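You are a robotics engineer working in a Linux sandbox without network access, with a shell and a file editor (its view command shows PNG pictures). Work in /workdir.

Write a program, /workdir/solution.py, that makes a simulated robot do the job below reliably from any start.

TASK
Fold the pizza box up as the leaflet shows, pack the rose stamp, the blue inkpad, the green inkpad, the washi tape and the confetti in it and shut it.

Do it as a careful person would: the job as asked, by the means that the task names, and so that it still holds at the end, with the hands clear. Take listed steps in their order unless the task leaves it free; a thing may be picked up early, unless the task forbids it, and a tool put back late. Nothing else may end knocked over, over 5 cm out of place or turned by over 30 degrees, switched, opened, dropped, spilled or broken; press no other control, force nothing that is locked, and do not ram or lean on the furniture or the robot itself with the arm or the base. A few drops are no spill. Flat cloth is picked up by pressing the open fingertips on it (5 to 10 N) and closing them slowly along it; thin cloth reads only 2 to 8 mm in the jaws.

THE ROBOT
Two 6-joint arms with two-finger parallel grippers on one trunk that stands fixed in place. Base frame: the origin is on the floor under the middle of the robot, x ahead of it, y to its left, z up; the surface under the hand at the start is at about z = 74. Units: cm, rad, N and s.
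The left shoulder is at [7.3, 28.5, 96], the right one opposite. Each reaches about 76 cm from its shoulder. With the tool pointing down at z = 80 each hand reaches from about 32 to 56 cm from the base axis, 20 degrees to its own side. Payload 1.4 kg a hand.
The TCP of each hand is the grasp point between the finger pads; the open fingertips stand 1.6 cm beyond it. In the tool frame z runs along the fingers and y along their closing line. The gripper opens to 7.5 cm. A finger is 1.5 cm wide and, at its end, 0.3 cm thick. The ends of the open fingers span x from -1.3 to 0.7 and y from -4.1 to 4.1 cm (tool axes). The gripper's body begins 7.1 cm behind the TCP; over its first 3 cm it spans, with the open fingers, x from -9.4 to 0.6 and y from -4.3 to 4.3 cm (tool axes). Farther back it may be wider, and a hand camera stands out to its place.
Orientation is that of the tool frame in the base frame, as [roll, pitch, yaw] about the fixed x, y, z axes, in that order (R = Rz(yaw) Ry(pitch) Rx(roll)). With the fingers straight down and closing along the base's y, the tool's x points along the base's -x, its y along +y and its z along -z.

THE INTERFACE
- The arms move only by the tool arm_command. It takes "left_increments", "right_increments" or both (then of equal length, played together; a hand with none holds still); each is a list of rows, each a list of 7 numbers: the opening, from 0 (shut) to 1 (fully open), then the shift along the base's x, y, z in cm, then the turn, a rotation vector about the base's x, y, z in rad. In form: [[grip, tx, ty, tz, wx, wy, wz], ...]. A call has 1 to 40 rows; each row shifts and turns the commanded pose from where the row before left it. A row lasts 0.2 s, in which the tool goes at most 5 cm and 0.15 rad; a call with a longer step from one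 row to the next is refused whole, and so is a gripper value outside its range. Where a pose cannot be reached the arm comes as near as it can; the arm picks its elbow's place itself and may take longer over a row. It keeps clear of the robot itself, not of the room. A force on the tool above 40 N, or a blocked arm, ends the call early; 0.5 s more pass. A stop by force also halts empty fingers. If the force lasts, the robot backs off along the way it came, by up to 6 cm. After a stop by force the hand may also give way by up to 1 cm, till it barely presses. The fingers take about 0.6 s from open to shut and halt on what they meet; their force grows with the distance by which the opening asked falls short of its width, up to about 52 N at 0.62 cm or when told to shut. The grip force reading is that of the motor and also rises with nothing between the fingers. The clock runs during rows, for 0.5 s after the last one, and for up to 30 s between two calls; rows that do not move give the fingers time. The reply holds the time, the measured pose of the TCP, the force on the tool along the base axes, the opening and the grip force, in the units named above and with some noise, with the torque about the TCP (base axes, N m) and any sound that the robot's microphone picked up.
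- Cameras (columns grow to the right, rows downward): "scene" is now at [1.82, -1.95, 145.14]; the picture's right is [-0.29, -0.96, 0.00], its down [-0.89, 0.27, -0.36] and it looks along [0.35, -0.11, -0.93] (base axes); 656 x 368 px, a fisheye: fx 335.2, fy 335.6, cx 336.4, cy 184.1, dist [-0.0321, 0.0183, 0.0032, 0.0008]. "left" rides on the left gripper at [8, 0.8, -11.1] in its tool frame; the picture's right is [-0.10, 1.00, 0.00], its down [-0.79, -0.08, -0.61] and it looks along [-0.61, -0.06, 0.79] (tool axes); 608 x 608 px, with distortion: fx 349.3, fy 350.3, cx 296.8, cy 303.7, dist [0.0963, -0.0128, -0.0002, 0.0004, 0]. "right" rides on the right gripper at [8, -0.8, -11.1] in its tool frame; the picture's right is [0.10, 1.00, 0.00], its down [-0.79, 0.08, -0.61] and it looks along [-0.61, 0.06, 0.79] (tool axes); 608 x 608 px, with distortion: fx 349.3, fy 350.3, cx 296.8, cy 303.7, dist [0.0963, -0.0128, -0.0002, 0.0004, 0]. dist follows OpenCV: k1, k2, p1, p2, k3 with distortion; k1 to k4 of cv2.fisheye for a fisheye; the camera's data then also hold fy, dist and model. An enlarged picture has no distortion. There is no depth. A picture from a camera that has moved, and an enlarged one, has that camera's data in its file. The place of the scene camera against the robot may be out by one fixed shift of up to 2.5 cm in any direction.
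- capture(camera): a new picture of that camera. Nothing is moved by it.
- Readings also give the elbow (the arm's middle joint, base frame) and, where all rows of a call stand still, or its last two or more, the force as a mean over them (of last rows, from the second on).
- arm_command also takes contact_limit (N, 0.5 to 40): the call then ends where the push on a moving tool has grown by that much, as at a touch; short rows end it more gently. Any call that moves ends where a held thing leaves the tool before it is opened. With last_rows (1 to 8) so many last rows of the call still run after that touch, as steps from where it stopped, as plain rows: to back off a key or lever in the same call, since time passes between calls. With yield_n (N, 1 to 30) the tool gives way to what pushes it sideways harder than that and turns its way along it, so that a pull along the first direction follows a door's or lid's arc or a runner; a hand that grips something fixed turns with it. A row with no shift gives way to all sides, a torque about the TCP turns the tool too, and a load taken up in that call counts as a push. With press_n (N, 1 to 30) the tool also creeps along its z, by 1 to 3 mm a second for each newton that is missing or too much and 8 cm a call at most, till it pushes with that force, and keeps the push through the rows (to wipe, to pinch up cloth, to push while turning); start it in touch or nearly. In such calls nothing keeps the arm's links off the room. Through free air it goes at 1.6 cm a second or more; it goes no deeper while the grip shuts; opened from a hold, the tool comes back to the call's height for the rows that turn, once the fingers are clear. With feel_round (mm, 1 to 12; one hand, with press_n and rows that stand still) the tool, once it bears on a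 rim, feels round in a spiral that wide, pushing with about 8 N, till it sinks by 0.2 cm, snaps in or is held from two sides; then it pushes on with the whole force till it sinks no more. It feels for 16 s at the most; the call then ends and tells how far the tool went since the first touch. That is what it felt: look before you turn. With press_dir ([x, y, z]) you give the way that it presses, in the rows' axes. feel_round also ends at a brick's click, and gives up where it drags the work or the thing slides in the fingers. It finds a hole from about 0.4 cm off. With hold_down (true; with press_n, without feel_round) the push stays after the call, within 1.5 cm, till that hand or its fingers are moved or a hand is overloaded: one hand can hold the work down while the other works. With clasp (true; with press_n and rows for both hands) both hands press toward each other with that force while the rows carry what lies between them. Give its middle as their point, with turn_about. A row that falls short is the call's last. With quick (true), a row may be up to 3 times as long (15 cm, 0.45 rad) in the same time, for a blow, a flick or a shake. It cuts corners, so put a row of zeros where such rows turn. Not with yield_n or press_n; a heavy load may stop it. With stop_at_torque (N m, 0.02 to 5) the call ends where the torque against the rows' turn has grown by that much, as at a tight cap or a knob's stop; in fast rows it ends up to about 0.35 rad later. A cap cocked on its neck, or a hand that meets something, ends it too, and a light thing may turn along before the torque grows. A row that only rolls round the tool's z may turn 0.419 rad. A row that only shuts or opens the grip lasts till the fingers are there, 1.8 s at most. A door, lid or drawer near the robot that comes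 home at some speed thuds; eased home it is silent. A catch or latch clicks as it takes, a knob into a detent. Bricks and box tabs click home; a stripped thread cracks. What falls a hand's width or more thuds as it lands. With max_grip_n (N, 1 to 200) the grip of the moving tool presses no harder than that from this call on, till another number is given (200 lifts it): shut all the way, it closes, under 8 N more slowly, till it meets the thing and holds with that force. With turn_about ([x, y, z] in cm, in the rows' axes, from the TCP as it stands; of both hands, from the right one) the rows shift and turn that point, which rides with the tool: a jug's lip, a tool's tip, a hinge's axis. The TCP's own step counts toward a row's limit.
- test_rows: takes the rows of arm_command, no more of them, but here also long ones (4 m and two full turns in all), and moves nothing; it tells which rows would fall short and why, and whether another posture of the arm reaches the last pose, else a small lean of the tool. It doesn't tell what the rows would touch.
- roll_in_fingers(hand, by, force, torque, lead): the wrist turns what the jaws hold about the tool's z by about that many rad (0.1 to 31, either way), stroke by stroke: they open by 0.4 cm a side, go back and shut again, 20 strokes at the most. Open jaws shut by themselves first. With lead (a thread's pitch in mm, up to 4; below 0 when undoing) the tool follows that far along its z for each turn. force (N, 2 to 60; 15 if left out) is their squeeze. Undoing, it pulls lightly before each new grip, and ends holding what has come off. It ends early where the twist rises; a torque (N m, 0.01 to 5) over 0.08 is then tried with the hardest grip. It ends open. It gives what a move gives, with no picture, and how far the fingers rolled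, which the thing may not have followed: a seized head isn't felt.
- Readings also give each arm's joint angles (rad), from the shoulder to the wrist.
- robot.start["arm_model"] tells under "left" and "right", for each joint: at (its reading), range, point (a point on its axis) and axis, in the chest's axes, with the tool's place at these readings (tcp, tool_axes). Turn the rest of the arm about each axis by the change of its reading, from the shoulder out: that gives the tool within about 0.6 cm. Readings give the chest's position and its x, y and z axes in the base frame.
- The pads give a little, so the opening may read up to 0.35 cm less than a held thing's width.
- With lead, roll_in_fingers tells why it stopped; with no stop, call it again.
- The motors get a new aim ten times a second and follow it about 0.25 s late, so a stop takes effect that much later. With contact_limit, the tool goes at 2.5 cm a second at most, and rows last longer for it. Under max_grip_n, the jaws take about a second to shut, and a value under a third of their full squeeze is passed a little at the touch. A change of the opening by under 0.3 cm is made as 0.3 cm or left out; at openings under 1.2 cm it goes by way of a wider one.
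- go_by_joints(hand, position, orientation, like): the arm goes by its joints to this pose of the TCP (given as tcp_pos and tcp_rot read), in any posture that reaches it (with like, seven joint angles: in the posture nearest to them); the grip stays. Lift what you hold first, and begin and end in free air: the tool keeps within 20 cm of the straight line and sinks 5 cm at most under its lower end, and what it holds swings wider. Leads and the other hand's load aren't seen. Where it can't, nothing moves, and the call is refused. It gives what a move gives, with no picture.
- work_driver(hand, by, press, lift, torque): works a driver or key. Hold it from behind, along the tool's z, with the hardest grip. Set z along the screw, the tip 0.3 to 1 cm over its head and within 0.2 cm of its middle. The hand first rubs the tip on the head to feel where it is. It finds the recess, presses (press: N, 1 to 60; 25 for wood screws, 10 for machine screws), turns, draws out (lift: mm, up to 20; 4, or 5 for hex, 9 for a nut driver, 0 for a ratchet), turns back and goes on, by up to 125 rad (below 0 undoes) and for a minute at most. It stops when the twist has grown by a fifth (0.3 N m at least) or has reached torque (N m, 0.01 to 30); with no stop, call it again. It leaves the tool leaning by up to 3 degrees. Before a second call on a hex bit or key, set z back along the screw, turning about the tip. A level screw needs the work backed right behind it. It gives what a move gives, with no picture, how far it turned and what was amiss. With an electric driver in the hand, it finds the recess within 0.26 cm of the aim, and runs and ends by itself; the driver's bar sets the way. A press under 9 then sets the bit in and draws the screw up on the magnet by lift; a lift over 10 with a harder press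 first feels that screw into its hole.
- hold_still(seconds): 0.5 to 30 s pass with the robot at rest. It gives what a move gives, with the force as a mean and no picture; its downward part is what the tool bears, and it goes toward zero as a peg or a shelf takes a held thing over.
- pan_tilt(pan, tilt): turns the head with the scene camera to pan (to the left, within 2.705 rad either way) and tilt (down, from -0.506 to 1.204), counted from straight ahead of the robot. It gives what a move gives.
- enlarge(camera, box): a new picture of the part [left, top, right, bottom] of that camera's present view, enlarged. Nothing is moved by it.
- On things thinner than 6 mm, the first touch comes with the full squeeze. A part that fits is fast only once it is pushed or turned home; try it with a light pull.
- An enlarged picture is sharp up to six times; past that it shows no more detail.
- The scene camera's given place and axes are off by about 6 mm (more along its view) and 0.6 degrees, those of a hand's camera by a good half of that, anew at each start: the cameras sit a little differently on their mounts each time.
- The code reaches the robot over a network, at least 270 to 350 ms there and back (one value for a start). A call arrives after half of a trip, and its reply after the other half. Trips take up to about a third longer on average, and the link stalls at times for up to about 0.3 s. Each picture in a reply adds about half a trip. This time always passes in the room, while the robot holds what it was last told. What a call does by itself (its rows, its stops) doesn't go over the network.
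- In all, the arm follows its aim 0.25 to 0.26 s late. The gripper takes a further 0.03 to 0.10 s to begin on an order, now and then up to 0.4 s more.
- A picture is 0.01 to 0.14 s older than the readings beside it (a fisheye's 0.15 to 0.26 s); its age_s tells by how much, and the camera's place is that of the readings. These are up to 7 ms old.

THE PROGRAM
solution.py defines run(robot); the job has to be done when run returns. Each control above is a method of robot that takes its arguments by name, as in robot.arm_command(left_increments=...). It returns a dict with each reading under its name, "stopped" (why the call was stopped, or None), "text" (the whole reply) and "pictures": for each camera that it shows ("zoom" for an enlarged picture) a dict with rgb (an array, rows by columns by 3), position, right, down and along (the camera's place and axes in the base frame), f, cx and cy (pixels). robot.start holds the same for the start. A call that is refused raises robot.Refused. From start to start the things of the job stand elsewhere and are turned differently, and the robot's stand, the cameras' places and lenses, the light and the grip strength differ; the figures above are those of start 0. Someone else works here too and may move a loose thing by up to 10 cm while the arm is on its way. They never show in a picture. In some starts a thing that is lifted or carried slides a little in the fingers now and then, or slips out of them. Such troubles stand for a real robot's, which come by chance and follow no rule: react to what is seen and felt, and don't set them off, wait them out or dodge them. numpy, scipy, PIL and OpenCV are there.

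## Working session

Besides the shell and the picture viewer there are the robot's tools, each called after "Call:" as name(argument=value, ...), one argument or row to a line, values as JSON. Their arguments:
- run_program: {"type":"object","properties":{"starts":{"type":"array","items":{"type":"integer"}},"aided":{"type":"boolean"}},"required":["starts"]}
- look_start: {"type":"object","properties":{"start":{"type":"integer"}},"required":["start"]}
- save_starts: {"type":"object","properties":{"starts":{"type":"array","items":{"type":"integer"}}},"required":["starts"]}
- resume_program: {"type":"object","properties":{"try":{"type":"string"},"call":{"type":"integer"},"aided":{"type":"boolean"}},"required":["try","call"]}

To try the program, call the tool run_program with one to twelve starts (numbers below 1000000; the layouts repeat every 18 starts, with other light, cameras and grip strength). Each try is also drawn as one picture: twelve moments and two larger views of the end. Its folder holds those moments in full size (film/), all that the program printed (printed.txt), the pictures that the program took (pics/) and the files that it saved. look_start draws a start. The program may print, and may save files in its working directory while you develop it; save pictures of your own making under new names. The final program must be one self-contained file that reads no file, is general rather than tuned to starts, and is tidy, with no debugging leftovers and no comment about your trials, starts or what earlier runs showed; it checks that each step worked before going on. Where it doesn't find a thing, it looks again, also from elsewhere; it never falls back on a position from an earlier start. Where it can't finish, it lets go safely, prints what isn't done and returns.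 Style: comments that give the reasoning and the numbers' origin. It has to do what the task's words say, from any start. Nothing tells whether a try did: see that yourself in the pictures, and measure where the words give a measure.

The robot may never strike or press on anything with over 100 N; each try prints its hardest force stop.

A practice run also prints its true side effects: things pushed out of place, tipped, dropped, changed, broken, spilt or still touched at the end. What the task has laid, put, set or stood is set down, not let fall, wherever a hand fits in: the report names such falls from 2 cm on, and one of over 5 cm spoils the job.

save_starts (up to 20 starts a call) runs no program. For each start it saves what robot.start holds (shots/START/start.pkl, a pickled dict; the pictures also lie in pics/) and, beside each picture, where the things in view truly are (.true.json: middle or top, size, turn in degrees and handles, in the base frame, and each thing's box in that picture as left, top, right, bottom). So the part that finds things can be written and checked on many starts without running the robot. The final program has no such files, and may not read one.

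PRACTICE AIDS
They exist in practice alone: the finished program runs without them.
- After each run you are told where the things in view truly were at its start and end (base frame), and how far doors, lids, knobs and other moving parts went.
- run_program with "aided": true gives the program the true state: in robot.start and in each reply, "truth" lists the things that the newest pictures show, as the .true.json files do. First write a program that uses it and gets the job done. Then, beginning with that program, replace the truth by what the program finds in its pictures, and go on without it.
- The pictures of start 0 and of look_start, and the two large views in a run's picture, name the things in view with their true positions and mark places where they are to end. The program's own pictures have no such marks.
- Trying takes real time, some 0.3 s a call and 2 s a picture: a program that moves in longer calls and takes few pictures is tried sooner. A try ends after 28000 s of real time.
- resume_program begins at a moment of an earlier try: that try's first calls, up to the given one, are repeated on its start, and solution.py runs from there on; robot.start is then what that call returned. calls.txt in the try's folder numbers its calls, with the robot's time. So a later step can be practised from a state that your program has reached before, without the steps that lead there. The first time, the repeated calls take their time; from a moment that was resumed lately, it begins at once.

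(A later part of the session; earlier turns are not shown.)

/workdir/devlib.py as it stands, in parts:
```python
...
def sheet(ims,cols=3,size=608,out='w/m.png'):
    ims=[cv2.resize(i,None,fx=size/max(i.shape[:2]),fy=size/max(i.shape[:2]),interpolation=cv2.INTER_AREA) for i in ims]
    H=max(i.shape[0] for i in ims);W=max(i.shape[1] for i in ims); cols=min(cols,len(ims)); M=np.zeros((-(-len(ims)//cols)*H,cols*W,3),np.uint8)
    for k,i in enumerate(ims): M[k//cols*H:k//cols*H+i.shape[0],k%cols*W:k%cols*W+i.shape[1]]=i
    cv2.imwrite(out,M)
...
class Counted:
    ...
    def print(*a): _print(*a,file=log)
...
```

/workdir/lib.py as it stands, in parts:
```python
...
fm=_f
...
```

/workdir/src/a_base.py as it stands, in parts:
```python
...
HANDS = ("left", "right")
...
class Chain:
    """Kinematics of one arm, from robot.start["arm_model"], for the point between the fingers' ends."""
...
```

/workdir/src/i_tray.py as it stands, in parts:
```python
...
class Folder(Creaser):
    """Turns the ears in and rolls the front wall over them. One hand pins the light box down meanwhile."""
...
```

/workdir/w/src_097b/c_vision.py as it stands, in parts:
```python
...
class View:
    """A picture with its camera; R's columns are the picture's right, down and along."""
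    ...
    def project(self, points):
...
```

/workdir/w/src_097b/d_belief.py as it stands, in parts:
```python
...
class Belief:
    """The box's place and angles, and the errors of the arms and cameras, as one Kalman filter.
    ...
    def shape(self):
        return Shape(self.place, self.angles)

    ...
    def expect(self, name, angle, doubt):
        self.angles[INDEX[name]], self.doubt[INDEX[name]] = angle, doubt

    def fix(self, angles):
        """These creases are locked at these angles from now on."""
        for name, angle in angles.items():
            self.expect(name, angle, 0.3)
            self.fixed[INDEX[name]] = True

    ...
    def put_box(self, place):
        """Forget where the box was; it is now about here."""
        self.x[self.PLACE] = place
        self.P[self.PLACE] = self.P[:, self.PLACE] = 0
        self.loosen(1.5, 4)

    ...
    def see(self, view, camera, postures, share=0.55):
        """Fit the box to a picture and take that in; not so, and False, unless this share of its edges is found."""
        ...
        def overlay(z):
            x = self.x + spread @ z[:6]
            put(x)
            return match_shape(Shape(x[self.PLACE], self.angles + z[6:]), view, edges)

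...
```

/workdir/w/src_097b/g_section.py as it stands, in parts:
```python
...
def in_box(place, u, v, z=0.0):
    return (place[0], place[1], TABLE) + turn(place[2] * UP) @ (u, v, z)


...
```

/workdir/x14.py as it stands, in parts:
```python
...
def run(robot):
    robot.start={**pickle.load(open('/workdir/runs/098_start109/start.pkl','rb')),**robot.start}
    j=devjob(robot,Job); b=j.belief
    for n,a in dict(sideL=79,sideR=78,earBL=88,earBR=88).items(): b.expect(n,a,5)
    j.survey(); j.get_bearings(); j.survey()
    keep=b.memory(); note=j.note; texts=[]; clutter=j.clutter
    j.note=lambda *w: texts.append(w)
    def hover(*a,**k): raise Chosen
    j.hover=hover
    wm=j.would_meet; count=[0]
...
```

```bash
cd /workdir && awk '$1>=600 && $1<=760' runs/103_start119/calls.txt | awk '{printf "%s:%s:%s  ",$1,$2,$4}'; echo; ls runs/103_start119/pics | grep png | awk -F_ '$1>=600 && $1<=700' | tr '\n' ' '; cat mont.py
```

```text
600:1184.6:arm_command  601:1186.3:arm_command  602:1191.7:arm_command  603:1192.1:enlarge  604:1193.2:capture  605:1194.2:enlarge  606:1199.0:arm_command  607:1199.3:capture  608:1201.3:arm_command  609:1204.3:arm_command  610:1207.4:arm_command  611:1211.5:arm_command  612:1213.1:arm_command  613:1214.6:arm_command  614:1216.0:arm_command  615:1217.3:arm_command  616:1219.1:arm_command  617:1220.7:arm_command  618:1222.1:arm_command  619:1223.7:arm_command  620:1224.7:arm_command  621:1226.2:arm_command  622:1228.5:arm_command  623:1230.3:arm_command  624:1230.7:capture  625:1233.3:arm_command  626:1235.3:arm_command  627:1236.8:arm_command  628:1238.3:arm_command  629:1239.7:arm_command  630:1241.4:arm_command  631:1243.2:arm_command  632:1243.6:enlarge  633:1245.6:arm_command  634:1245.9:capture  635:1246.6:capture  636:1248.7:arm_command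  637:1249.1:capture  638:1249.8:capture  639:1252.7:arm_command  640:1254.9:arm_command  641:1256.4:arm_command  642:1258.4:arm_command  643:1259.8:arm_command  644:1261.5:arm_command  645:1263.3:arm_command  646:1263.7:enlarge  647:1265.9:arm_command  648:1266.3:capture  649:1267.0:capture  650:1269.5:arm_command  651:1271.7:arm_command  652:1273.2:arm_command  653:1274.7:arm_command  654:1276.1:arm_command  655:1277.7:arm_command  656:1279.6:arm_command  657:1280.0:enlarge  658:1282.2:arm_command  659:1282.5:capture  660:1283.3:capture  661:1285.8:arm_command  662:1288.0:arm_command  663:1289.5:arm_command  664:1290.9:arm_command  665:1292.3:arm_command  666:1294.0:arm_command  667:1295.9:arm_command  668:1296.2:enlarge  669:1299.2:arm_command  670:1303.0:arm_command  671:1303.4:enlarge  672:1304.4:enlarge  673:1305.4:enlarge  674:1306.5:enlarge  675:1307.7:enlarge  676:1308.9:enlarge  677:1311.0:arm_command  678:1312.3:pan_tilt  679:1313.6:hold_still  680:1314.0:capture  681:1314.6:enlarge  682:1315.6:capture  683:1316.2:enlarge  684:1317.2:capture  685:1317.9:enlarge  686:1319.0:capture  687:1319.6:enlarge  688:1320.7:capture  689:1321.3:enlarge  690:1322.8:capture  691:1323.4:enlarge  692:1324.9:capture  693:1325.4:capture  694:1326.7:arm_command  695:1327.0:enlarge  696:1328.1:capture  697:1329.0:enlarge  698:1333.9:arm_command  699:1334.2:capture  700:1336.5:arm_command  701:1339.4:arm_command  702:1342.3:arm_command  703:1346.0:arm_command  704:1347.5:arm_command  705:1348.7:arm_command  706:1349.8:arm_command  707:1350.8:arm_command  708:1351.9:arm_command  709:1353.3:arm_command  710:1355.3:arm_command  711:1356.3:arm_command  712:1357.4:arm_command  713:1359.6:arm_command  714:1361.5:arm_command  715:1361.8:capture  716:1364.0:arm_command  717:1364.3:capture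  718:1366.8:arm_command  719:1369.1:arm_command  720:1370.5:arm_command  721:1372.0:arm_command  722:1373.4:arm_command  723:1375.0:arm_command  724:1376.9:arm_command  725:1377.2:enlarge  726:1379.4:arm_command  727:1379.7:capture  728:1380.5:capture  729:1383.3:arm_command  730:1385.0:arm_command  731:1386.7:arm_command  732:1388.3:arm_command  733:1390.1:arm_command  734:1393.2:arm_command  735:1396.7:arm_command  736:1397.1:enlarge  737:1398.3:enlarge  738:1399.6:enlarge  739:1400.9:enlarge  740:1402.3:enlarge  741:1403.9:enlarge  742:1405.5:capture  743:1406.7:arm_command  744:1407.1:enlarge  745:1408.2:capture  746:1409.3:enlarge  747:1416.0:arm_command  748:1416.3:capture  749:1419.9:arm_command  750:1422.0:arm_command  751:1425.2:arm_command  752:1426.7:arm_command  753:1428.0:arm_command  754:1434.0:arm_command  755:1434.3:enlarge  756:1439.6:arm_command  757:1440.0:capture  758:1441.9:arm_command  759:1444.9:arm_command  760:1447.8:arm_command  
607_right.png 614_zoom.png 615_scene.png 616_zoom.png 618_right.png 628_right.png 635_zoom.png 636_scene.png 637_zoom.png 639_right.png 649_right.png 656_zoom.png 657_scene.png 658_zoom.png 660_right.png 677_right.png 685_zoom.png 687_right.png 688_right.png 690_right.png 691_right.png 700_zoom.png import sys,cv2,numpy as np,glob,os
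def mont(files,out,cols=3,h=None):
    ims=[cv2.imread(f) for f in files]
    H=h or max(i.shape[0] for i in ims)
    ims=[cv2.resize(i,None,fx=H/max(i.shape[:2]),fy=H/max(i.shape[:2]),interpolation=cv2.INTER_AREA) for i in ims]
    H=max(i.shape[0] for i in ims);W=max(i.shape[1] for i in ims)
    cols=min(cols,len(ims)); rows=(len(ims)+cols-1)//cols
    M=np.zeros((rows*H,cols*W,3),np.uint8)
    for k,(i,f) in enumerate(zip(ims,files)):
        y,x=k//cols*H,k%cols*W
        M[y:y+i.shape[0],x:x+i.shape[1]]=i
        cv2.putText(M,os.path.basename(f)[:-4],(x+4,y+16),0,.5,(0,255,255),1)
    cv2.imwrite(out,M)
if __name__=='__main__':
    mont(sys.argv[3:],'w/m.png',int(sys.argv[1]),int(sys.argv[2]))
```

```bash
cd /workdir && P=runs/103_start119/pics; python mont.py 4 380 $P/658_zoom.png $P/660_right.png $P/677_right.png $P/685_zoom.png $P/687_right.png $P/688_right.png $P/690_right.png $P/691_right.png $P/700_zoom.png $P/702_right.png $P/711_zoom.png $P/722_zoom.png
```

```text
(no output)
```

View /workdir/w/m.png

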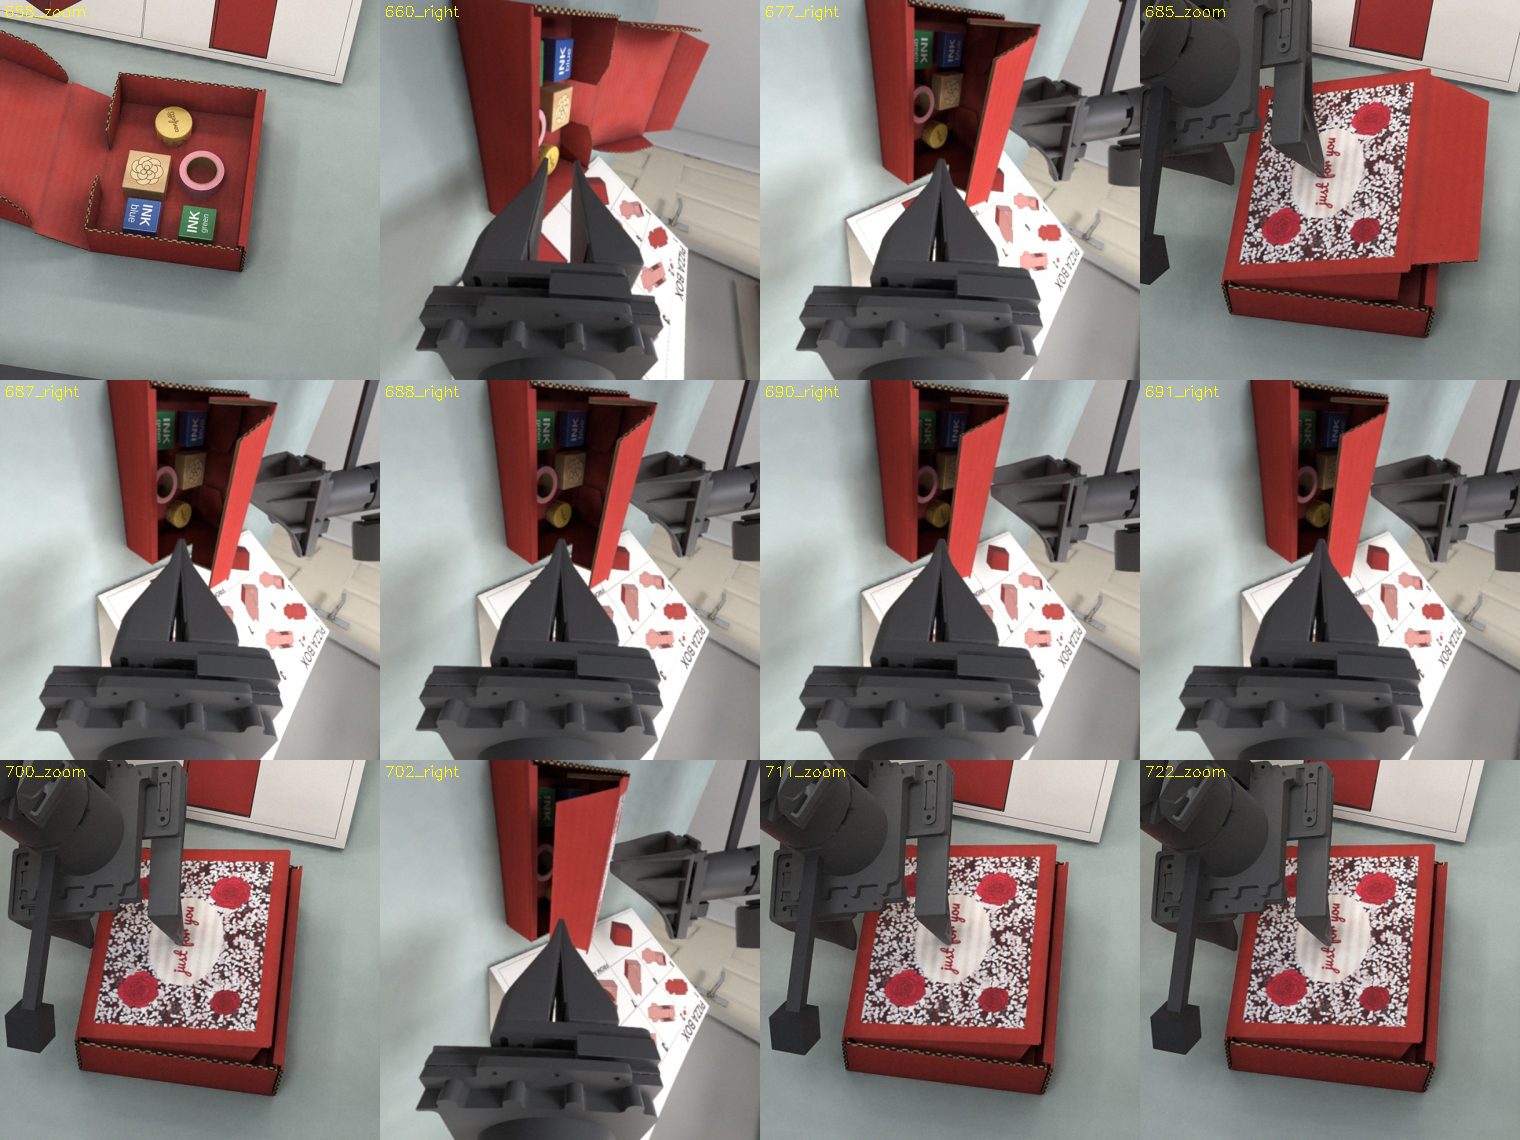

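```bash
cd /workdir && P=runs/103_start119/pics; python mont.py 5 304 $P/713_right.png $P/725_zoom.png $P/751_zoom.png $P/753_right.png $P/769_right.png $P/779_zoom.png $P/781_right.png $P/790_zoom.png $P/803_left.png $P/810_zoom.png $P/812_right.png $P/828_right.png $P/838_zoom.png $P/841_right.png $P/850_zoom.png $P/878_right.png $P/888_zoom.png $P/890_right.png $P/899_zoom.png $P/919_zoom.png $P/922_right.png $P/931_zoom.png $P/941_zoom.png $P/954_zoom.png $P/974_zoom.png; cat $P/700_zoom.json; cat lib.py
```

```text
{"position": [3.02, 1.14, 145.86], "right": [0.148, -0.989, 0.0], "down": [-0.8812, -0.1319, -0.4539], "along": [0.4489, 0.0672, -0.891], "f": 1801.6, "cx": 259.9, "cy": 348.3, "age_s": 0.231}import glob as _g
for _p in sorted(_g.glob('/workdir/src/*.py'))+['/workdir/devlib.py']: exec(compile(open(_p).read(),_p,'exec'))
fm=_f
def resee(f,prep=None,share=.55):
    import os
    d=pickle.load(open(f,'rb')); st=pickle.load(open(os.path.dirname(f)+'/start.pkl','rb'))
    b=Belief({h:Chain(st,h) for h in HANDS}); b.x,b.P,b.angles,b.doubt,b.last_posture=d['prior']
    v=View.__new__(View); v.__dict__=dict(d['view']); v.rgb=cv2.imdecode(d['png'],1); v.hidden=np.zeros(v.rgb.shape[:2],np.uint8); v.p,v.R=d['raw']
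    if prep: prep(b,d)
    t=time.process_time(); ok=b.see(v,d['camera'],{h:Posture(*q) for h,q in d['post'].items()},share); t=time.process_time()-t
    return ok,b,v,d,{k:round(b.angle(k)-a,1) for k,a in d['angles'].items() if abs(b.angle(k)-a)>2.5},t
```

View /workdir/w/m.png

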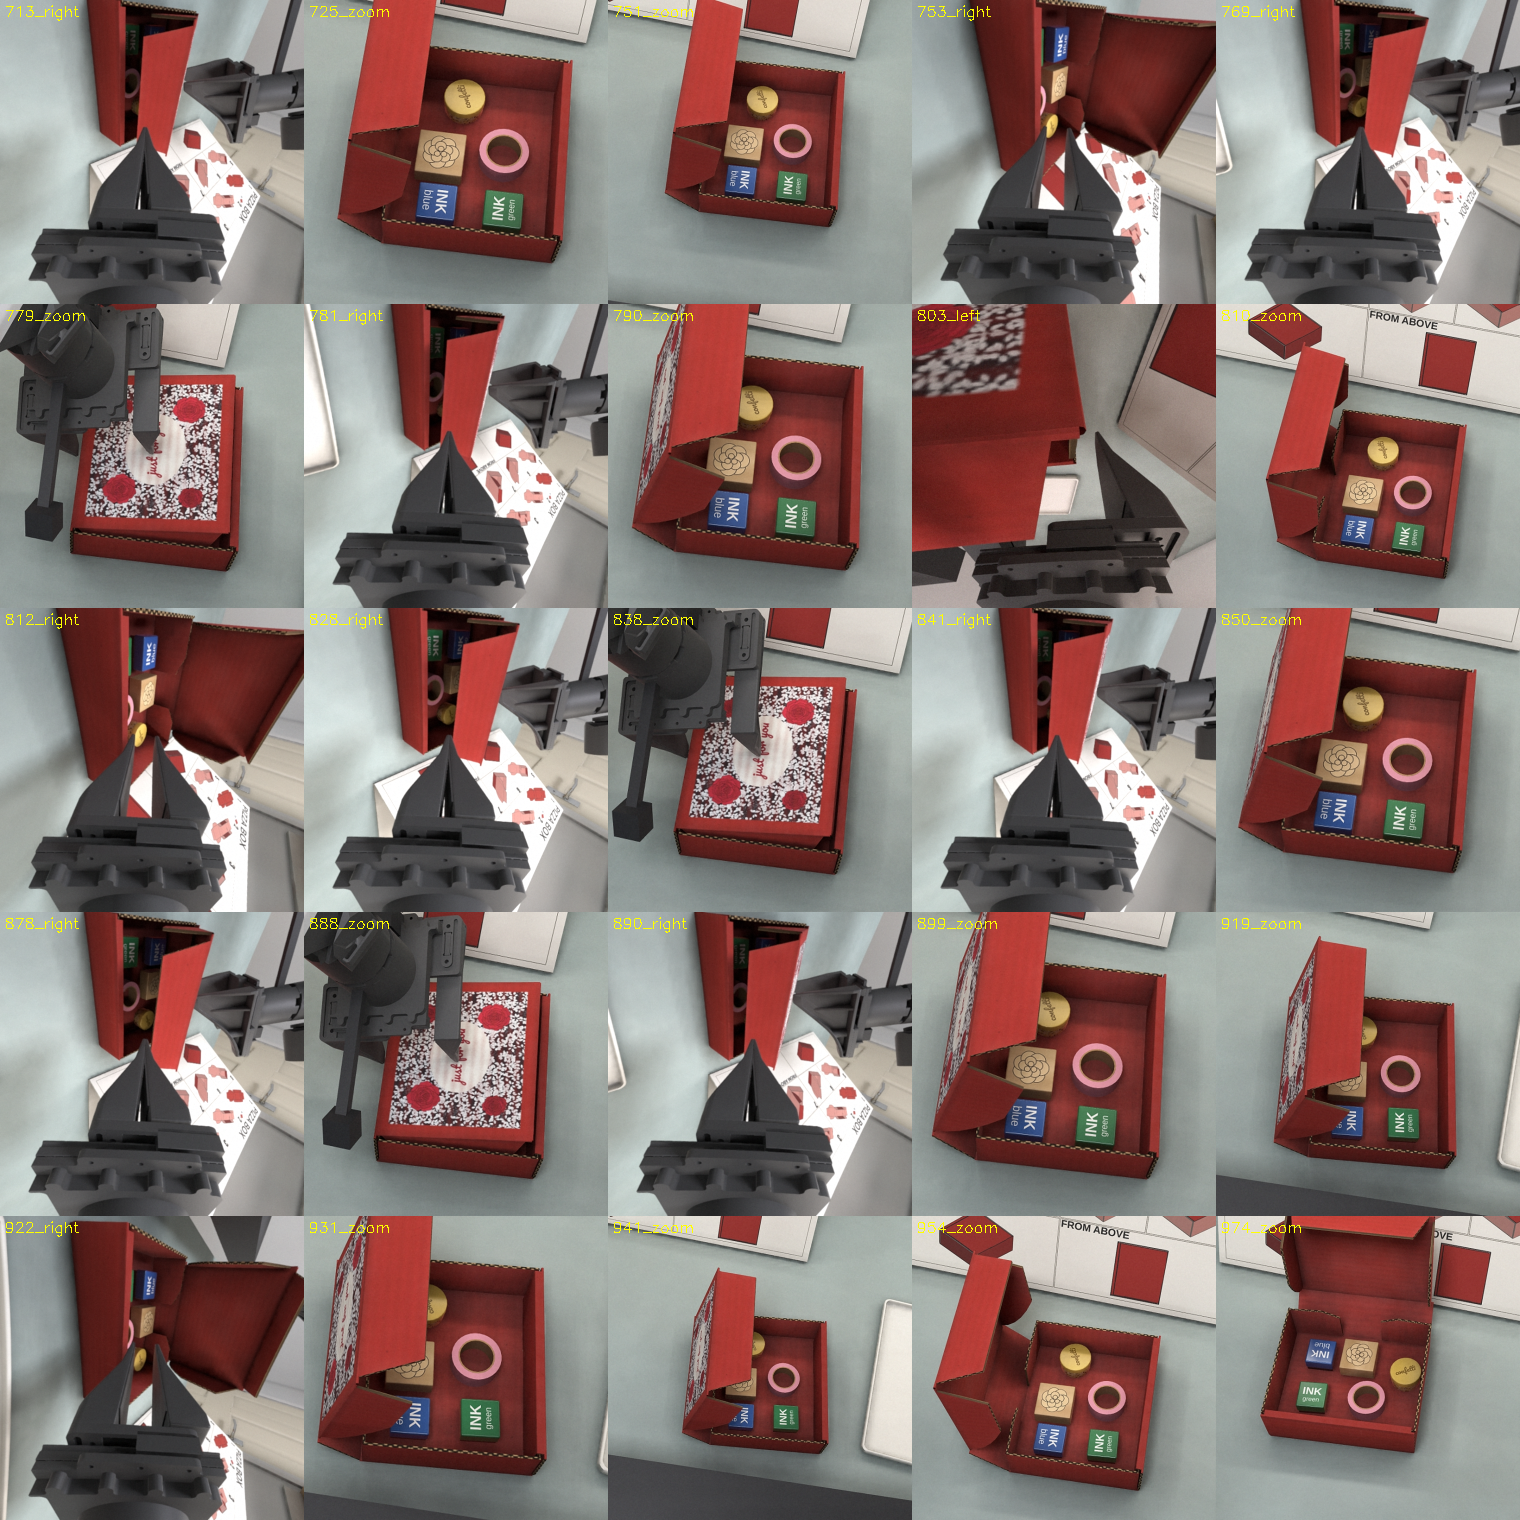

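```bash
cd /workdir && cat src/d_belief.py | sed -n 1,224p; sed -n 1,123p src/b_box.py
```

```text
# ---------------------------------------------------------------- what is where

class Belief:
    """The box's place and angles, and the errors of the arms and cameras, as one Kalman filter.

    The readings are degrees off, and differently so in each posture. But a picture of the box
    tells where the hand is against the box, which is what a fold needs. So each joint gets an
    error of five terms (constant, linear, square, sag, and one that holds only near the posture
    of the last picture), and each picture corrects these along with the box."""

    MIDDLE = np.array([0.0, 0.8, 1.3, 0.8, 1.57, 0.0])  # a usual working posture
    SAG = np.radians([0.03, 0.03, 0.03, 0.6, 0.6, 0.6])  # rad a N m
    LOCAL = np.radians([0.25, 0.2, 0.3, 0.4, 0.4, 0.4])
    PLACE, SCENE = np.arange(3), np.arange(3, 9)
    JOINTS = {"left": np.arange(9, 39).reshape(6, 5), "right": np.arange(45, 75).reshape(6, 5)}
    MOUNT = {"left": np.arange(39, 45), "right": np.arange(75, 81)}

    def __init__(self, chains):
        self.chains = chains
        self.x = np.zeros(81)
        spread = np.zeros(81)
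        spread[self.SCENE] = [1.5] * 3 + [0.012] * 3  # the stated errors of the cameras
        for hand in HANDS:
            spread[self.JOINTS[hand]] = np.c_[np.full(6, 0.04), np.full(6, 0.02), np.full(6, 0.005),
                                              self.SAG, self.LOCAL]
            spread[self.MOUNT[hand]] = [0.3] * 3 + [0.007] * 3
            self.x[self.JOINTS[hand][:, 3]] = self.SAG
        self.P = np.diag(spread**2)
        self.put_box((40, 15, 0))  # a mere seed; the box is searched for all over the table
        self.last_posture = {hand: self.MIDDLE for hand in HANDS}
        self.angles, self.doubt = np.zeros(len(NAMES)), np.full(len(NAMES), 0.3)
        self.fixed = np.zeros(len(NAMES), bool)
        self.score = 0.0  # of the last fit to a picture

    @property
    def place(self):
        return self.x[self.PLACE]

    def shape(self):
        return Shape(self.place, self.angles)

    def memory(self):
        return [part.copy() for part in (self.x, self.P, self.angles, self.doubt)]

    def recall(self, memory):
        self.x, self.P, self.angles, self.doubt = (part.copy() for part in memory)

    def angle(self, name):
        return self.angles[INDEX[name]]

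    def expect(self, name, angle, doubt):
        self.angles[INDEX[name]], self.doubt[INDEX[name]] = angle, doubt

    def fix(self, angles):
        """These creases are locked at these angles from now on."""
        for name, angle in angles.items():
            self.expect(name, angle, 0.3)
            self.fixed[INDEX[name]] = True

    def relax(self, doubt, folded=3):
        """No loose crease that has been folded so far is known to better than this; they creep."""
        self.doubt = np.where((self.angles > folded) & ~self.fixed, np.maximum(self.doubt, doubt), self.doubt)

    def loosen(self, shift, degrees):
        """The box may have slid and turned by about so much."""
        self.P[self.PLACE, self.PLACE] += np.array([shift, shift, math.radians(degrees)]) ** 2

    def terms(self, hand, q):
        off = q - self.MIDDLE
        near = math.exp(-np.sum((q - self.last_posture[hand]) ** 2 * (4, 4, 2, 0.5, 0.5, 0.1)))
        return np.c_[np.ones(6), off, off**2, self.chains[hand].weight(q), np.full(6, near)]

    def joint_error(self, hand, q):
        return dots(self.terms(hand, q), self.x[self.JOINTS[hand]])

    def arm(self, hand, q):
        """Chain.forward for where the arm truly is when it reads q."""
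        return self.chains[hand].forward(q + self.joint_error(hand, q))

    def put_box(self, place):
        """Forget where the box was; it is now about here."""
        self.x[self.PLACE] = place
        self.P[self.PLACE] = self.P[:, self.PLACE] = 0
        self.loosen(1.5, 4)

    def take_in(self, H, surprise, noise):
        """The Kalman step for a measurement that depends on the state by H."""
        gain = self.P @ H.T @ np.linalg.inv(H @ self.P @ H.T + noise**2 * np.eye(len(H)))
        self.x += gain @ surprise
        self.P -= gain @ H @ self.P

    def arrive(self, hand, q):
        """The arm is in a new posture, so the local part of its error has partly faded."""
        near, local = self.terms(hand, q)[0, 4], self.JOINTS[hand][:, 4]
        self.x[local] *= near
        self.P[local] *= near
        self.P[:, local] *= near
        self.P[local, local] += (1.05 - near**2) * self.LOCAL**2
        self.last_posture[hand] = q

    def touch(self, hand, q, point, height):
        """This point of a hand is known to lie at this height."""
        _, _, points, dirs = self.arm(hand, q)
        self.arrive(hand, q)
        H = np.zeros((1, len(self.x)))
        H[0, self.JOINTS[hand]] = np.cross(dirs, point - points)[:, 2:] * self.terms(hand, q)
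        self.take_in(H, [height - point[2]], 0.08)

    def see_fingers(self, view, hand, posture):
        """Find how a hand's camera truly sits from where the open fingers' ends show. False if they don't."""
        tip, R, _, _ = self.chains[hand].forward(posture.q)
        ends = tip + corners((0.5,), (-posture.gap / 2 - 0.22, posture.gap / 2 + 0.22), (0,)) @ R.T
        mount = self.MOUNT[hand]

        def pixels(error):
            return view.project(view.p + (ends - view.p - R @ error[:3]) @ turn(R @ error[3:]))

        guess = pixels(self.x[mount])
        found = [finger_end(view, pixel) for pixel in guess]
        if any(pixel is None for pixel in found) or np.abs(found - guess).max() > 25:
            return False
        H = np.zeros((4, len(self.x)))
        H[:, mount] = np.column_stack([(pixels(self.x[mount] + 1e-3 * e) - guess).ravel() * 1e3 for e in np.eye(6)])
        self.take_in(H, (found - guess).ravel(), 1.0)
        return True

    def camera(self, view, camera, postures):
        """Put a view's camera where it is believed to be and mark what the robot hides in it.

        Returns a function that places the camera for any state, and the matrix by which errors
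        of the state show as a shift and turn of the box in this picture."""
        middle = np.array([*self.place[:2], TABLE])
        H = np.zeros((6, len(self.x)))
        H[[0, 1, 5], self.PLACE] = 1
        if camera == "scene":
            mount, p0, R0, frame = self.SCENE, view.p, view.R, np.eye(3)

            def put(x):
                view.p, view.R = p0 + x[mount[:3]], turn(x[mount[3:]]) @ R0
        else:
            q, chain, joints, mount = postures[camera].q, self.chains[camera], self.JOINTS[camera], self.MOUNT[camera]
            self.arrive(camera, q)
            terms = self.terms(camera, q)
            tip, frame, points, dirs = chain.forward(q)
            p0, R0 = frame.T @ (view.p - tip), frame.T @ view.R
            H[:, joints] = -np.vstack([np.cross(dirs, middle - points).T, dirs.T])[:, :, None] * terms

            def put(x):
                tip, R, _, _ = chain.forward(q + dots(terms, x[joints]))
                view.p, view.R = tip + R @ (p0 + x[mount[:3]]), R @ turn(x[mount[3:]]) @ R0
        put(self.x)
        H[:3, mount[:3]] = -frame
        H[:, mount[3:]] = -np.vstack([np.cross(frame.T, middle - view.p).T, frame])

        for hand, posture in postures.items():
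            tip, R, points, _ = self.arm(hand, posture.q)
            parts = hand_parts(posture.gap)
            for part in parts[:3] if hand == camera else parts:
                view.hide(tip + part @ R.T, 8)
            if hand != camera:
                ball = corners(*[(-3.2, 3.2)] * 3)
                for a, b in zip(points[1:5], points[2:]):
                    view.hide(np.vstack([a + ball, b + ball]), 4)
        return put, H

    def see(self, view, camera, postures, share=0.55):
        """Fit the box to a picture and take that in; not so, and False, unless this share of its edges is found."""
        put, H = self.camera(view, camera, postures)
        edges = Edges(view)
        S = H @ self.P @ H.T
        spread = self.P @ H.T @ np.linalg.inv(S)  # the likeliest change of state for a shift and turn
        prior = np.diag(np.r_[np.zeros(6), self.doubt**-2])
        prior[:6, :6] = np.linalg.inv(S)

        def overlay(z):
            x = self.x + spread @ z[:6]
            put(x)
            return match_shape(Shape(x[self.PLACE], self.angles + z[6:]), view, edges)

        def settle(z, reaches):
            """Gauss-Newton steps in which edges farther off than the reach (cm) count less and less."""
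            for reach in reaches:
                m = overlay(z)
                # Neighbouring points share their errors, so each counts as if good to 2 mm only.
                w = m.weight / (1 + (m.offset**2 + m.unlike**2) / reach**2) ** 2 / max(0.2, reach) ** 2
                told = m.slopes.T @ (w[:, None] * m.slopes)
                z = z + np.linalg.solve(told + prior, m.slopes.T @ (w * m.offset) - prior @ z)
            m = overlay(z)
            weight, found = shared_weights(m), np.exp(-(m.offset**2 + m.unlike**2) / 0.17**2)
            return weight @ (found - 0.35) - z @ prior @ z / 2, z, told, weight @ found, weight.sum()

        def best_of(fits):
            return max(fits, key=lambda fit: fit[0])

        coarse, fine = (1.5, 1.0, 0.7, 0.5, 0.35), (0.3, 0.2, 0.15, 0.12)
        zero = np.zeros(len(prior))
        best = best_of([settle(zero, coarse + fine), settle(zero, (0.5,) + fine)])
        variances, ways = np.linalg.eigh(S[:3, :3])
        if variances[-1] > 4 and best[3] < 0.75 * best[4]:
            # The box may lie beyond the reach, as at a hand's first look; so it is tried at many places.
            shifts = corners((0,), *[(-1.4, -0.7, 0, 0.7, 1.4)] * 2) / np.sqrt(variances) @ ways.T @ S[:3]
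            other = best_of([settle(np.r_[shift, zero[6:]], coarse) for shift in shifts])
            best = best_of([best, settle(other[1], fine)])
        for k in np.argsort(-self.doubt)[:np.sum(self.doubt > 4.5)]:
            # A crease that may be far from its expected angle is tried at many, 8 degrees apart.
            count = int(2.5 * self.doubt[k] / 8)
            starts = np.tile(best[1], (2 * count + 1, 1))
            starts[:, 6 + k] = 8 * np.arange(-count, count + 1)
            other = best_of([settle(z, (0.5, 0.3)) for z in starts if -6 < self.angles[k] + z[6 + k] < 185])
            best = best_of([best, settle(other[1], fine)])
        self.score, z, told, found, expected = best
        self.fit = found, expected  # DEV
        if found < 15 or found < share * expected:
            put(self.x)
            return False
        after = np.linalg.inv(told + prior)
        self.x += spread @ z[:6]
        self.P -= spread @ (S - after[:6, :6]) @ spread.T
        self.angles = self.angles + z[6:]
        self.doubt = np.sqrt(np.diag(after)[6:])
        put(self.x)
        return True


# ---------------------------------------------------------------- the blank

# The blank, in its own frame: u across (right side at +u), v from the front wall toward the lid,
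# origin under the middle of the bottom. Each panel: parent, a point on its crease, the crease's
# axis (a positive angle folds it up and in) and its outline as it lies flat. The sizes are measured
# in pictures of the flat blank; most numbers in the strokes further down follow from them.
CARD = 0.16  # its thickness, as the shut jaws read it
RIM_STEP = 0.5  # between the points by which an outline is compared with a picture


def _both(half):
    return half + [(-u, v) for u, v in reversed(half)]


def _panels():
    panels = {
        "bottom": (None, None, None, _both([(8.13, -7.06), (8.13, 7.06)])),
        "front": ("bottom", (0, -7.06), (-1, 0), _both([(8.2, -12.3), (8.2, -7.06)])),
        "top": ("front", (0, -12.23), (-1, 0), _both([(7.9, -12.81), (7.9, -12.23)])),
        "inner": ("top", (0, -12.81), (-1, 0), _both(
            [(2.7, -17.9), (2.95, -18.17), (6.05, -18.17), (6.3, -17.9), (7.6, -17.9), (7.88, -12.81)])),
        "back": ("bottom", (0, 7.06), (1, 0), _both([(8.15, 7.06), (8.15, 12.3)])),
        "lid": ("back", (0, 12.2), (1, 0), _both([(7.78, 12.2), (7.78, 25.5)])),
        "flap": ("lid", (0, 25.4), (1, 0), _both([(7.3, 25.4), (6.1, 29.95)])),
    }
    for s, name in ((-1, "L"), (1, "R")):
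        def mirrored(points):
            return [(s * u, v) for u, v in points][::s]
        panels["side" + name] = ("bottom", (s * 8.13, 0), (0, -s), mirrored(
            [(8.13, -6.88), (13.3, -6.88), (13.3, 6.88), (8.13, 6.88)]))
        ear = [(8.4, 6.78), (13.15, 6.78), (13.15, 10.75), (12.15, 12.75), (8.4, 12.75)]
        panels["earB" + name] = ("side" + name, (0, 6.78), (1, 0), mirrored(ear))
        panels["earF" + name] = ("side" + name, (0, -6.78), (-1, 0), mirrored([(u, -v) for u, v in ear[::-1]]))
        panels["wing" + name] = ("lid", (s * 7.66, 0), (0, -s), mirrored(
            [(7.66, 12.85), (8.55, 13.0), (9.45, 13.55), (10.35, 14.5), (11.25, 15.85), (12.15, 17.6),
             (12.15, 23.3), (7.66, 25.0)]))
    return panels


PANELS = _panels()
NAMES = list(PANELS)
INDEX = {name: k for k, name in enumerate(NAMES)}
OUTLINES = [np.array(PANELS[name][3], np.float32) for name in NAMES]


def _carried():
    """CARRIED[k, j]: panel k turns with the crease of panel j."""
    carried = np.zeros((len(NAMES), len(NAMES)))
    for k, name in enumerate(NAMES[1:], 1):
        carried[k] = carried[INDEX[PANELS[name][0]]]
        carried[k, k] = 1
    return carried


def _sides(outline):
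    """Each side of an anticlockwise outline: its start, its run and its outward direction."""
    run = np.roll(outline, -1, 0) - outline
    return outline, run, unit(run[:, ::-1] * (1, -1))


def _rim():
    """Points along all outlines: panel, place, outward direction, and whether the edge is a cut one."""
    rim = []
    for k, name in enumerate(NAMES):
        kin = [OUTLINES[INDEX[n]] for n in NAMES if PANELS[n][0] == name or n == PANELS[name][0]]
        for start, run, out in zip(*_sides(OUTLINES[k])):
            count = int(np.linalg.norm(run) / RIM_STEP)
            for point in start + run * (np.arange(count)[:, None] + 0.5) / max(count, 1):
                cut = all(cv2.pointPolygonTest(o, tuple(point + 0.1 * out), False) < 0 for o in kin)
                rim.append((k, [*point, CARD / 2], [*out, 0.0], cut))
    return [np.array(column) for column in zip(*rim)]


CARRIED = _carried()
HULLS = [_sides(cv2.convexHull(outline)[:, 0]) for outline in OUTLINES]
RIM_PANEL, RIM_POINT, RIM_OUT, RIM_CUT = _rim()
PIVOTS = np.array([[*(PANELS[name][1] or (0, 0)), CARD / 2] for name in NAMES])
CREASES = np.array([[*(PANELS[name][2] or (0, 0)), 0.0] for name in NAMES])


class Shape:
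    """The blank at a place (x, y, yaw in rad) with its creases at given angles (degrees, as NAMES).

    R[k] and t[k] take the flat points of panel k to the base frame."""

    def __init__(self, place, angles):
        self.R, self.t = np.empty((len(NAMES), 3, 3)), np.empty((len(NAMES), 3))
        self.R[0], self.t[0] = turn(place[2] * UP), (place[0], place[1], TABLE)
        for k, name in enumerate(NAMES[1:], 1):
            parent = INDEX[PANELS[name][0]]
            fold = turn(math.radians(angles[k]) * CREASES[k])
            self.R[k] = self.R[parent] @ fold
            self.t[k] = self.R[parent] @ (PIVOTS[k] - fold @ PIVOTS[k]) + self.t[parent]

    def outline(self, k):
        return np.c_[OUTLINES[k], np.full(len(OUTLINES[k]), CARD / 2)] @ self.R[k].T + self.t[k]

    def rim(self):
        """The rim's points, with their outward directions and their panels' normals."""
        R = self.R[RIM_PANEL]
        return (np.einsum("nij,nj->ni", R, RIM_POINT) + self.t[RIM_PANEL],
                np.einsum("nij,nj->ni", R, RIM_OUT), R[:, :, 2])

    def points(self):
        """Points all over the card: the rim, and the rim drawn in toward each panel's middle."""
        rim = self.rim()[0]
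        middles = np.array([self.outline(k).mean(0) for k in range(len(NAMES))])[RIM_PANEL]
        return np.vstack([rim[::2], ((rim + middles) / 2)[::4]])

    def hits(self, eye, points):
        """For each line of sight and panel, how far behind the point it meets that panel (inf: nowhere)."""
        rays = points - eye
        length = np.linalg.norm(rays, axis=1)
        behind = np.full((len(points), len(NAMES)), np.inf)
        for k, (start, _, out) in enumerate(HULLS):
            origin, local = (eye - self.t[k]) @ self.R[k], rays @ self.R[k]
            share = (CARD / 2 - origin[2]) / np.where(np.abs(local[:, 2]) < 1e-6, 1e-6, local[:, 2])
            spot = origin[:2] + share[:, None] * local[:, :2]
            inside = (share > 0) & (spot @ out.T <= dots(start, out)).all(1)
            behind[inside, k] = ((share - 1) * length)[inside]
        return behind
```

```bash
cd /workdir && sed -n 1,140p src/c_vision.py; grep -h " red " runs/09[0-6]_*/log.txt | awk '{print $3}' | sort -n | uniq -c | tr '\n' ' '
```

```text
# ---------------------------------------------------------------- pictures

class View:
    """A picture with its camera; R's columns are the picture's right, down and along."""

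    def __init__(self, picture):
        self.rgb = picture["rgb"]
        self.p = np.array(picture["position"], float)
        u, _, vt = np.linalg.svd(np.column_stack([picture[k] for k in ("right", "down", "along")]))
        self.R = u @ vt
        self.f = np.array([picture["f"], picture.get("fy", picture["f"])], float)
        self.c = np.array([picture["cx"], picture["cy"]], float)
        self.model, self.dist = picture.get("model"), picture.get("dist")
        self.size = np.array(self.rgb.shape[1::-1])
        self.hidden = np.zeros(self.rgb.shape[:2], np.uint8)  # where the robot is in the way

    def project(self, points):
        X, Y, Z = np.moveaxis((np.asarray(points, float) - self.p) @ self.R, -1, 0)
        if self.model == "fisheye":
            r = np.maximum(np.hypot(X, Y), 1e-9)
            t = np.arctan2(r, Z)
            k = self.dist
            scale = t * (1 + k[0] * t**2 + k[1] * t**4 + k[2] * t**6 + k[3] * t**8) / r
            x, y = X * scale, Y * scale
        else:
            Z = np.maximum(Z, 0.3)
            x, y = X / Z, Y / Z
            if self.model == "radial":
                k1, k2, p1, p2, k3 = self.dist
                r2 = np.minimum(x * x + y * y, 2.0)  # the polynomial holds only within the picture
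                s = 1 + k1 * r2 + k2 * r2**2 + k3 * r2**3
                x, y = (x * s + 2 * p1 * x * y + p2 * (r2 + 2 * x * x),
                        y * s + p1 * (r2 + 2 * y * y) + 2 * p2 * x * y)
        return np.stack([x, y], -1) * self.f + self.c

    def hide(self, points, margin):
        """Mark the convex part with these corners, and a margin in pixels, as hidden."""
        points = points[(points - self.p) @ self.R[:, 2] > 1.5]
        if len(points) > 2:
            hull = cv2.convexHull(np.clip(self.project(points), -3000, 3000).astype(np.int32))
            cv2.fillPoly(self.hidden, [hull], 1)
            cv2.polylines(self.hidden, [hull], True, 1, 2 * margin)

    def shows(self, pixels):
        """Which of these pixels lie in the picture, and clear of the robot."""
        inside = ((pixels > 4) & (pixels < self.size - 5)).all(-1)
        x, y = np.moveaxis(np.clip(pixels, 0, self.size - 1).astype(int), -1, 0)
        return inside & (self.hidden[y, x] == 0)


def redness(rgb):
    """0.45 to 0.65 on the card in light or shade, under 0.15 on its cut edges and on all else nearby."""
    return (rgb[..., 0] - rgb[..., 1]) / (rgb[..., 0] + rgb[..., 1] + 12)


class Edges:
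    """The steps in a picture that have red card on their redder side, filed by place and direction."""

    TURNED = 45.0  # a step turned by one rad is as unlike as one that lies this many pixels away
    KIND = 10.0  # and so much for card against card in place of card against something else

    def __init__(self, view):
        rgb = cv2.GaussianBlur(view.rgb.astype(np.float32), (0, 0), 1.1)
        excess = rgb[..., 0] - rgb[..., 1]
        level = (cv2.dilate(excess, np.ones((7, 7))).clip(0) + 40) / 150  # steps in the shade count as much
        gx, gy = (cv2.Sobel(excess, cv2.CV_32F, *order) / level for order in ((1, 0), (0, 1)))
        y, x = np.nonzero(cv2.Canny(gx.astype(np.int16), gy.astype(np.int16), 20, 36, L2gradient=True))
        down = -unit(np.c_[gx[y, x], gy[y, x]])
        place = np.c_[x, y].astype(float)
        red = redness(rgb)
        inner, outer = (ndimage.map_coordinates(red, (place + s * down).T[::-1], order=1, mode="nearest")
                        for s in (-2.5, 2.5))
        keep = (inner > 0.27) & view.shows(place)
        self.place, self.down = place[keep], down[keep]
        contrast = np.clip(1.3 * (1 - outer[keep] / inner[keep]), 0, 1)
        self.tree = cKDTree(np.c_[self.place, self.TURNED * self.down, self.KIND * contrast])

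    def match(self, pixels, normals, contrast):
        """For each expected step, the offset to the likest one seen and how unlike it is otherwise."""
        if len(self.place) == 0 or len(pixels) == 0:
            return np.zeros(len(pixels)), np.full(len(pixels), 1e3)
        far, k = self.tree.query(np.c_[pixels, self.TURNED * normals, self.KIND * contrast])
        either = np.flatnonzero(contrast == 0)  # between two faces of card either one may be the brighter
        far2, k2 = self.tree.query(np.c_[pixels, -self.TURNED * normals, contrast][either])
        better = far2 < far[either]
        far[either[better]], k[either[better]] = far2[better], k2[better]
        offset = dots(self.place[k] - pixels, normals)
        return offset, np.sqrt(np.maximum(far**2 - offset**2, 0))


def expected_edges(shape, view):
    """The steps that a shape should show: panel, point, direction across (away from the red), contrast.

    A face's outline shows against the room, against its own pale cut edge, or by a change of
    shade against another panel. A cut edge's far border shows where card lies behind it."""
    point, out, normal = shape.rim()
    ray = unit(point - view.p)
    facing = -dots(normal, ray)
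    strip = RIM_CUT & (-dots(out, ray) > 0.3)
    near = np.sign(facing)[:, None] * normal
    across = unit(np.cross(np.cross(normal, out), ray))
    across *= np.sign(dots(across, np.where(strip[:, None], -near, out)))[:, None]
    seen = view.shows(view.project(point)) & (ray @ view.R[:, 2] > 0.3)
    first, second = np.flatnonzero(seen & (strip | (np.abs(facing) > 0.12))), np.flatnonzero(seen & strip)
    both, sign = np.r_[first, second], np.r_[np.ones(len(first)), -np.ones(len(second))][:, None]
    point, across = point[both] + sign * near[both] * CARD / 2, sign * across[both]
    panel, strip, rows = RIM_PANEL[both], strip[both], np.arange(len(both))

    inner, outer = shape.hits(view.p, point - 0.2 * across), shape.hits(view.p, point + 0.25 * across)
    outer[rows, panel] = np.inf
    inner_gap, outer_gap = inner.min(1), outer.min(1)
    red_inside = np.isfinite(inner_gap) & ((inner.argmin(1) == panel) | (strip & (inner_gap > -0.3)))
    other = shape.R[outer.argmin(1), :, 2]
    shaded = (outer_gap > -0.8) & ((np.abs(dots(other, normal[both])) < 0.8) | (outer_gap > 1.5))
    bare = np.isinf(outer_gap)
    keep = red_inside & (bare | np.where(strip, outer_gap > 0.6, shaded))
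    contrast = np.where(bare, 1.0, np.where(strip, 0.7, 0.0))
    along = np.cross(normal, out)[both]
    return panel[keep], point[keep], across[keep], along[keep], contrast[keep]


Match = namedtuple("Match", "offset unlike weight slopes panel pixels across")


def match_shape(shape, view, edges):
    """Lay a shape over a picture. For each expected step: the offset to the one seen and its
    unlikeness (cm), a weight, and how the step moves with a shift and a turn (rad) of the whole
    and with each crease (degrees)."""
    panel, point, across, along, contrast = expected_edges(shape, view)
    pixels = view.project(point)
    spread = np.stack([(view.project(point + 0.01 * e) - pixels) * 100 for e in np.eye(3)], -1)
    run, step = np.einsum("nij,nj->ni", spread, along), np.einsum("nij,nj->ni", spread, across)
    normals = unit(run[:, ::-1] * (1, -1))
    normals *= np.sign(dots(normals, step))[:, None]
    scale = np.maximum(dots(normals, step), 1e-3)  # pixels a cm
    offset, unlike = edges.match(pixels, normals, contrast)
    slope = np.einsum("ni,nij->nj", normals, spread) / scale[:, None]
    pivots = np.einsum("kij,kj->ki", shape.R, PIVOTS) + shape.t
    creases = np.einsum("kij,kj->ki", shape.R, CREASES)
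    moment = np.cross(point, slope)
      1 -0.05       2 -0.04       3 -0.03       6 -0.02       7 -0.01       1 0.01       1 0.02       1 0.08       1 0.39       1 0.42 
```

```bash
cd /workdir && cat > t22.py <<'EOF'
from lib import *
import json
st=pickle.load(open('/workdir/runs/098_start109/start.pkl','rb'))
def load(f):
    d=json.load(open(f[:-4]+'.json')); d['rgb']=cv2.imread(f)[:,:,::-1].copy(); return View(d)
def fit(f,states,y0s=(-4,-1,2,5,8,11,14)):
    best=None
    for y in y0s:
      for state in states:
        b=Belief({h:Chain(st,h) for h in HANDS}); b.P[3:9,3:9]*=1e-4
        b.fix(Folder.LOCKED)
        for n,a in dict(earBL=89,earBR=89,wingL=88,wingR=88,back=88).items(): b.expect(n,a,1.5)
        for n,a in state.items(): b.expect(n,a,4)
        b.put_box((38,y,-.03)); v=load(f)
        if b.see(v,'scene',{},0.2) and (best is None or b.score>best[0].score): best=b,v
    return best
if __name__=='__main__':
  ims=[]
  for n in (685,700,711,722,779,838,888):
    b,v=fit(f'runs/103_start119/pics/{n}_zoom.png',[dict(lid=82,flap=92),dict(lid=78,flap=30)],(-4,-1,2))
    print(n,fm(b.place),fm(b.angles[4:7]),fm(b.fit),v.p)
    im=overlay(v,b.shape(),False)
    for z,c in ((0,(255,0,0)),(5.3,(255,255,0))):
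        for q in v.project(np.array([in_box(b.place,u,-8.2,z) for u in np.arange(-2,6,.5)])): cv2.circle(im,tuple(q.astype(int).tolist()),3,c,-1)
    ims.append(im)
  sheet(ims,4,380)
EOF
python t22.py; sed -n '/def in_box/,/^$/p' src/*.py
```

```text
685 [37.97 2.07 0.02] [88.91 88.42 92] [100.04 219.79] [  3.02   1.14 145.86]
700 [37.88 3.21 0] [88.05 80.2 92] [173.42 221.23] [  3.02   1.14 145.86]
711 [37.79 2.25 0.01] [88.01 79.4 92] [173.89 221.36] [  3.02   1.14 145.86]
722 [37.83 1.2 0.02] [87.19 79.78 92] [173.08 221.91] [  3.02   1.14 145.86]
779 [37.81 -1.92 0.02] [87.88 80.16 92] [184.52 231.7] [  3.02   1.14 145.86]
838 [37.49 3.91 0.01] [88.19 80.59 92] [173.68 221.35] [  3.02   1.14 145.86]
888 [37.35 0.11 0.03] [87.45 81.4 92] [179.87 228.27] [  3.02   1.14 145.86]
def in_box(place, u, v, z=0.0):
    return (place[0], place[1], TABLE) + turn(place[2] * UP) @ (u, v, z)
```

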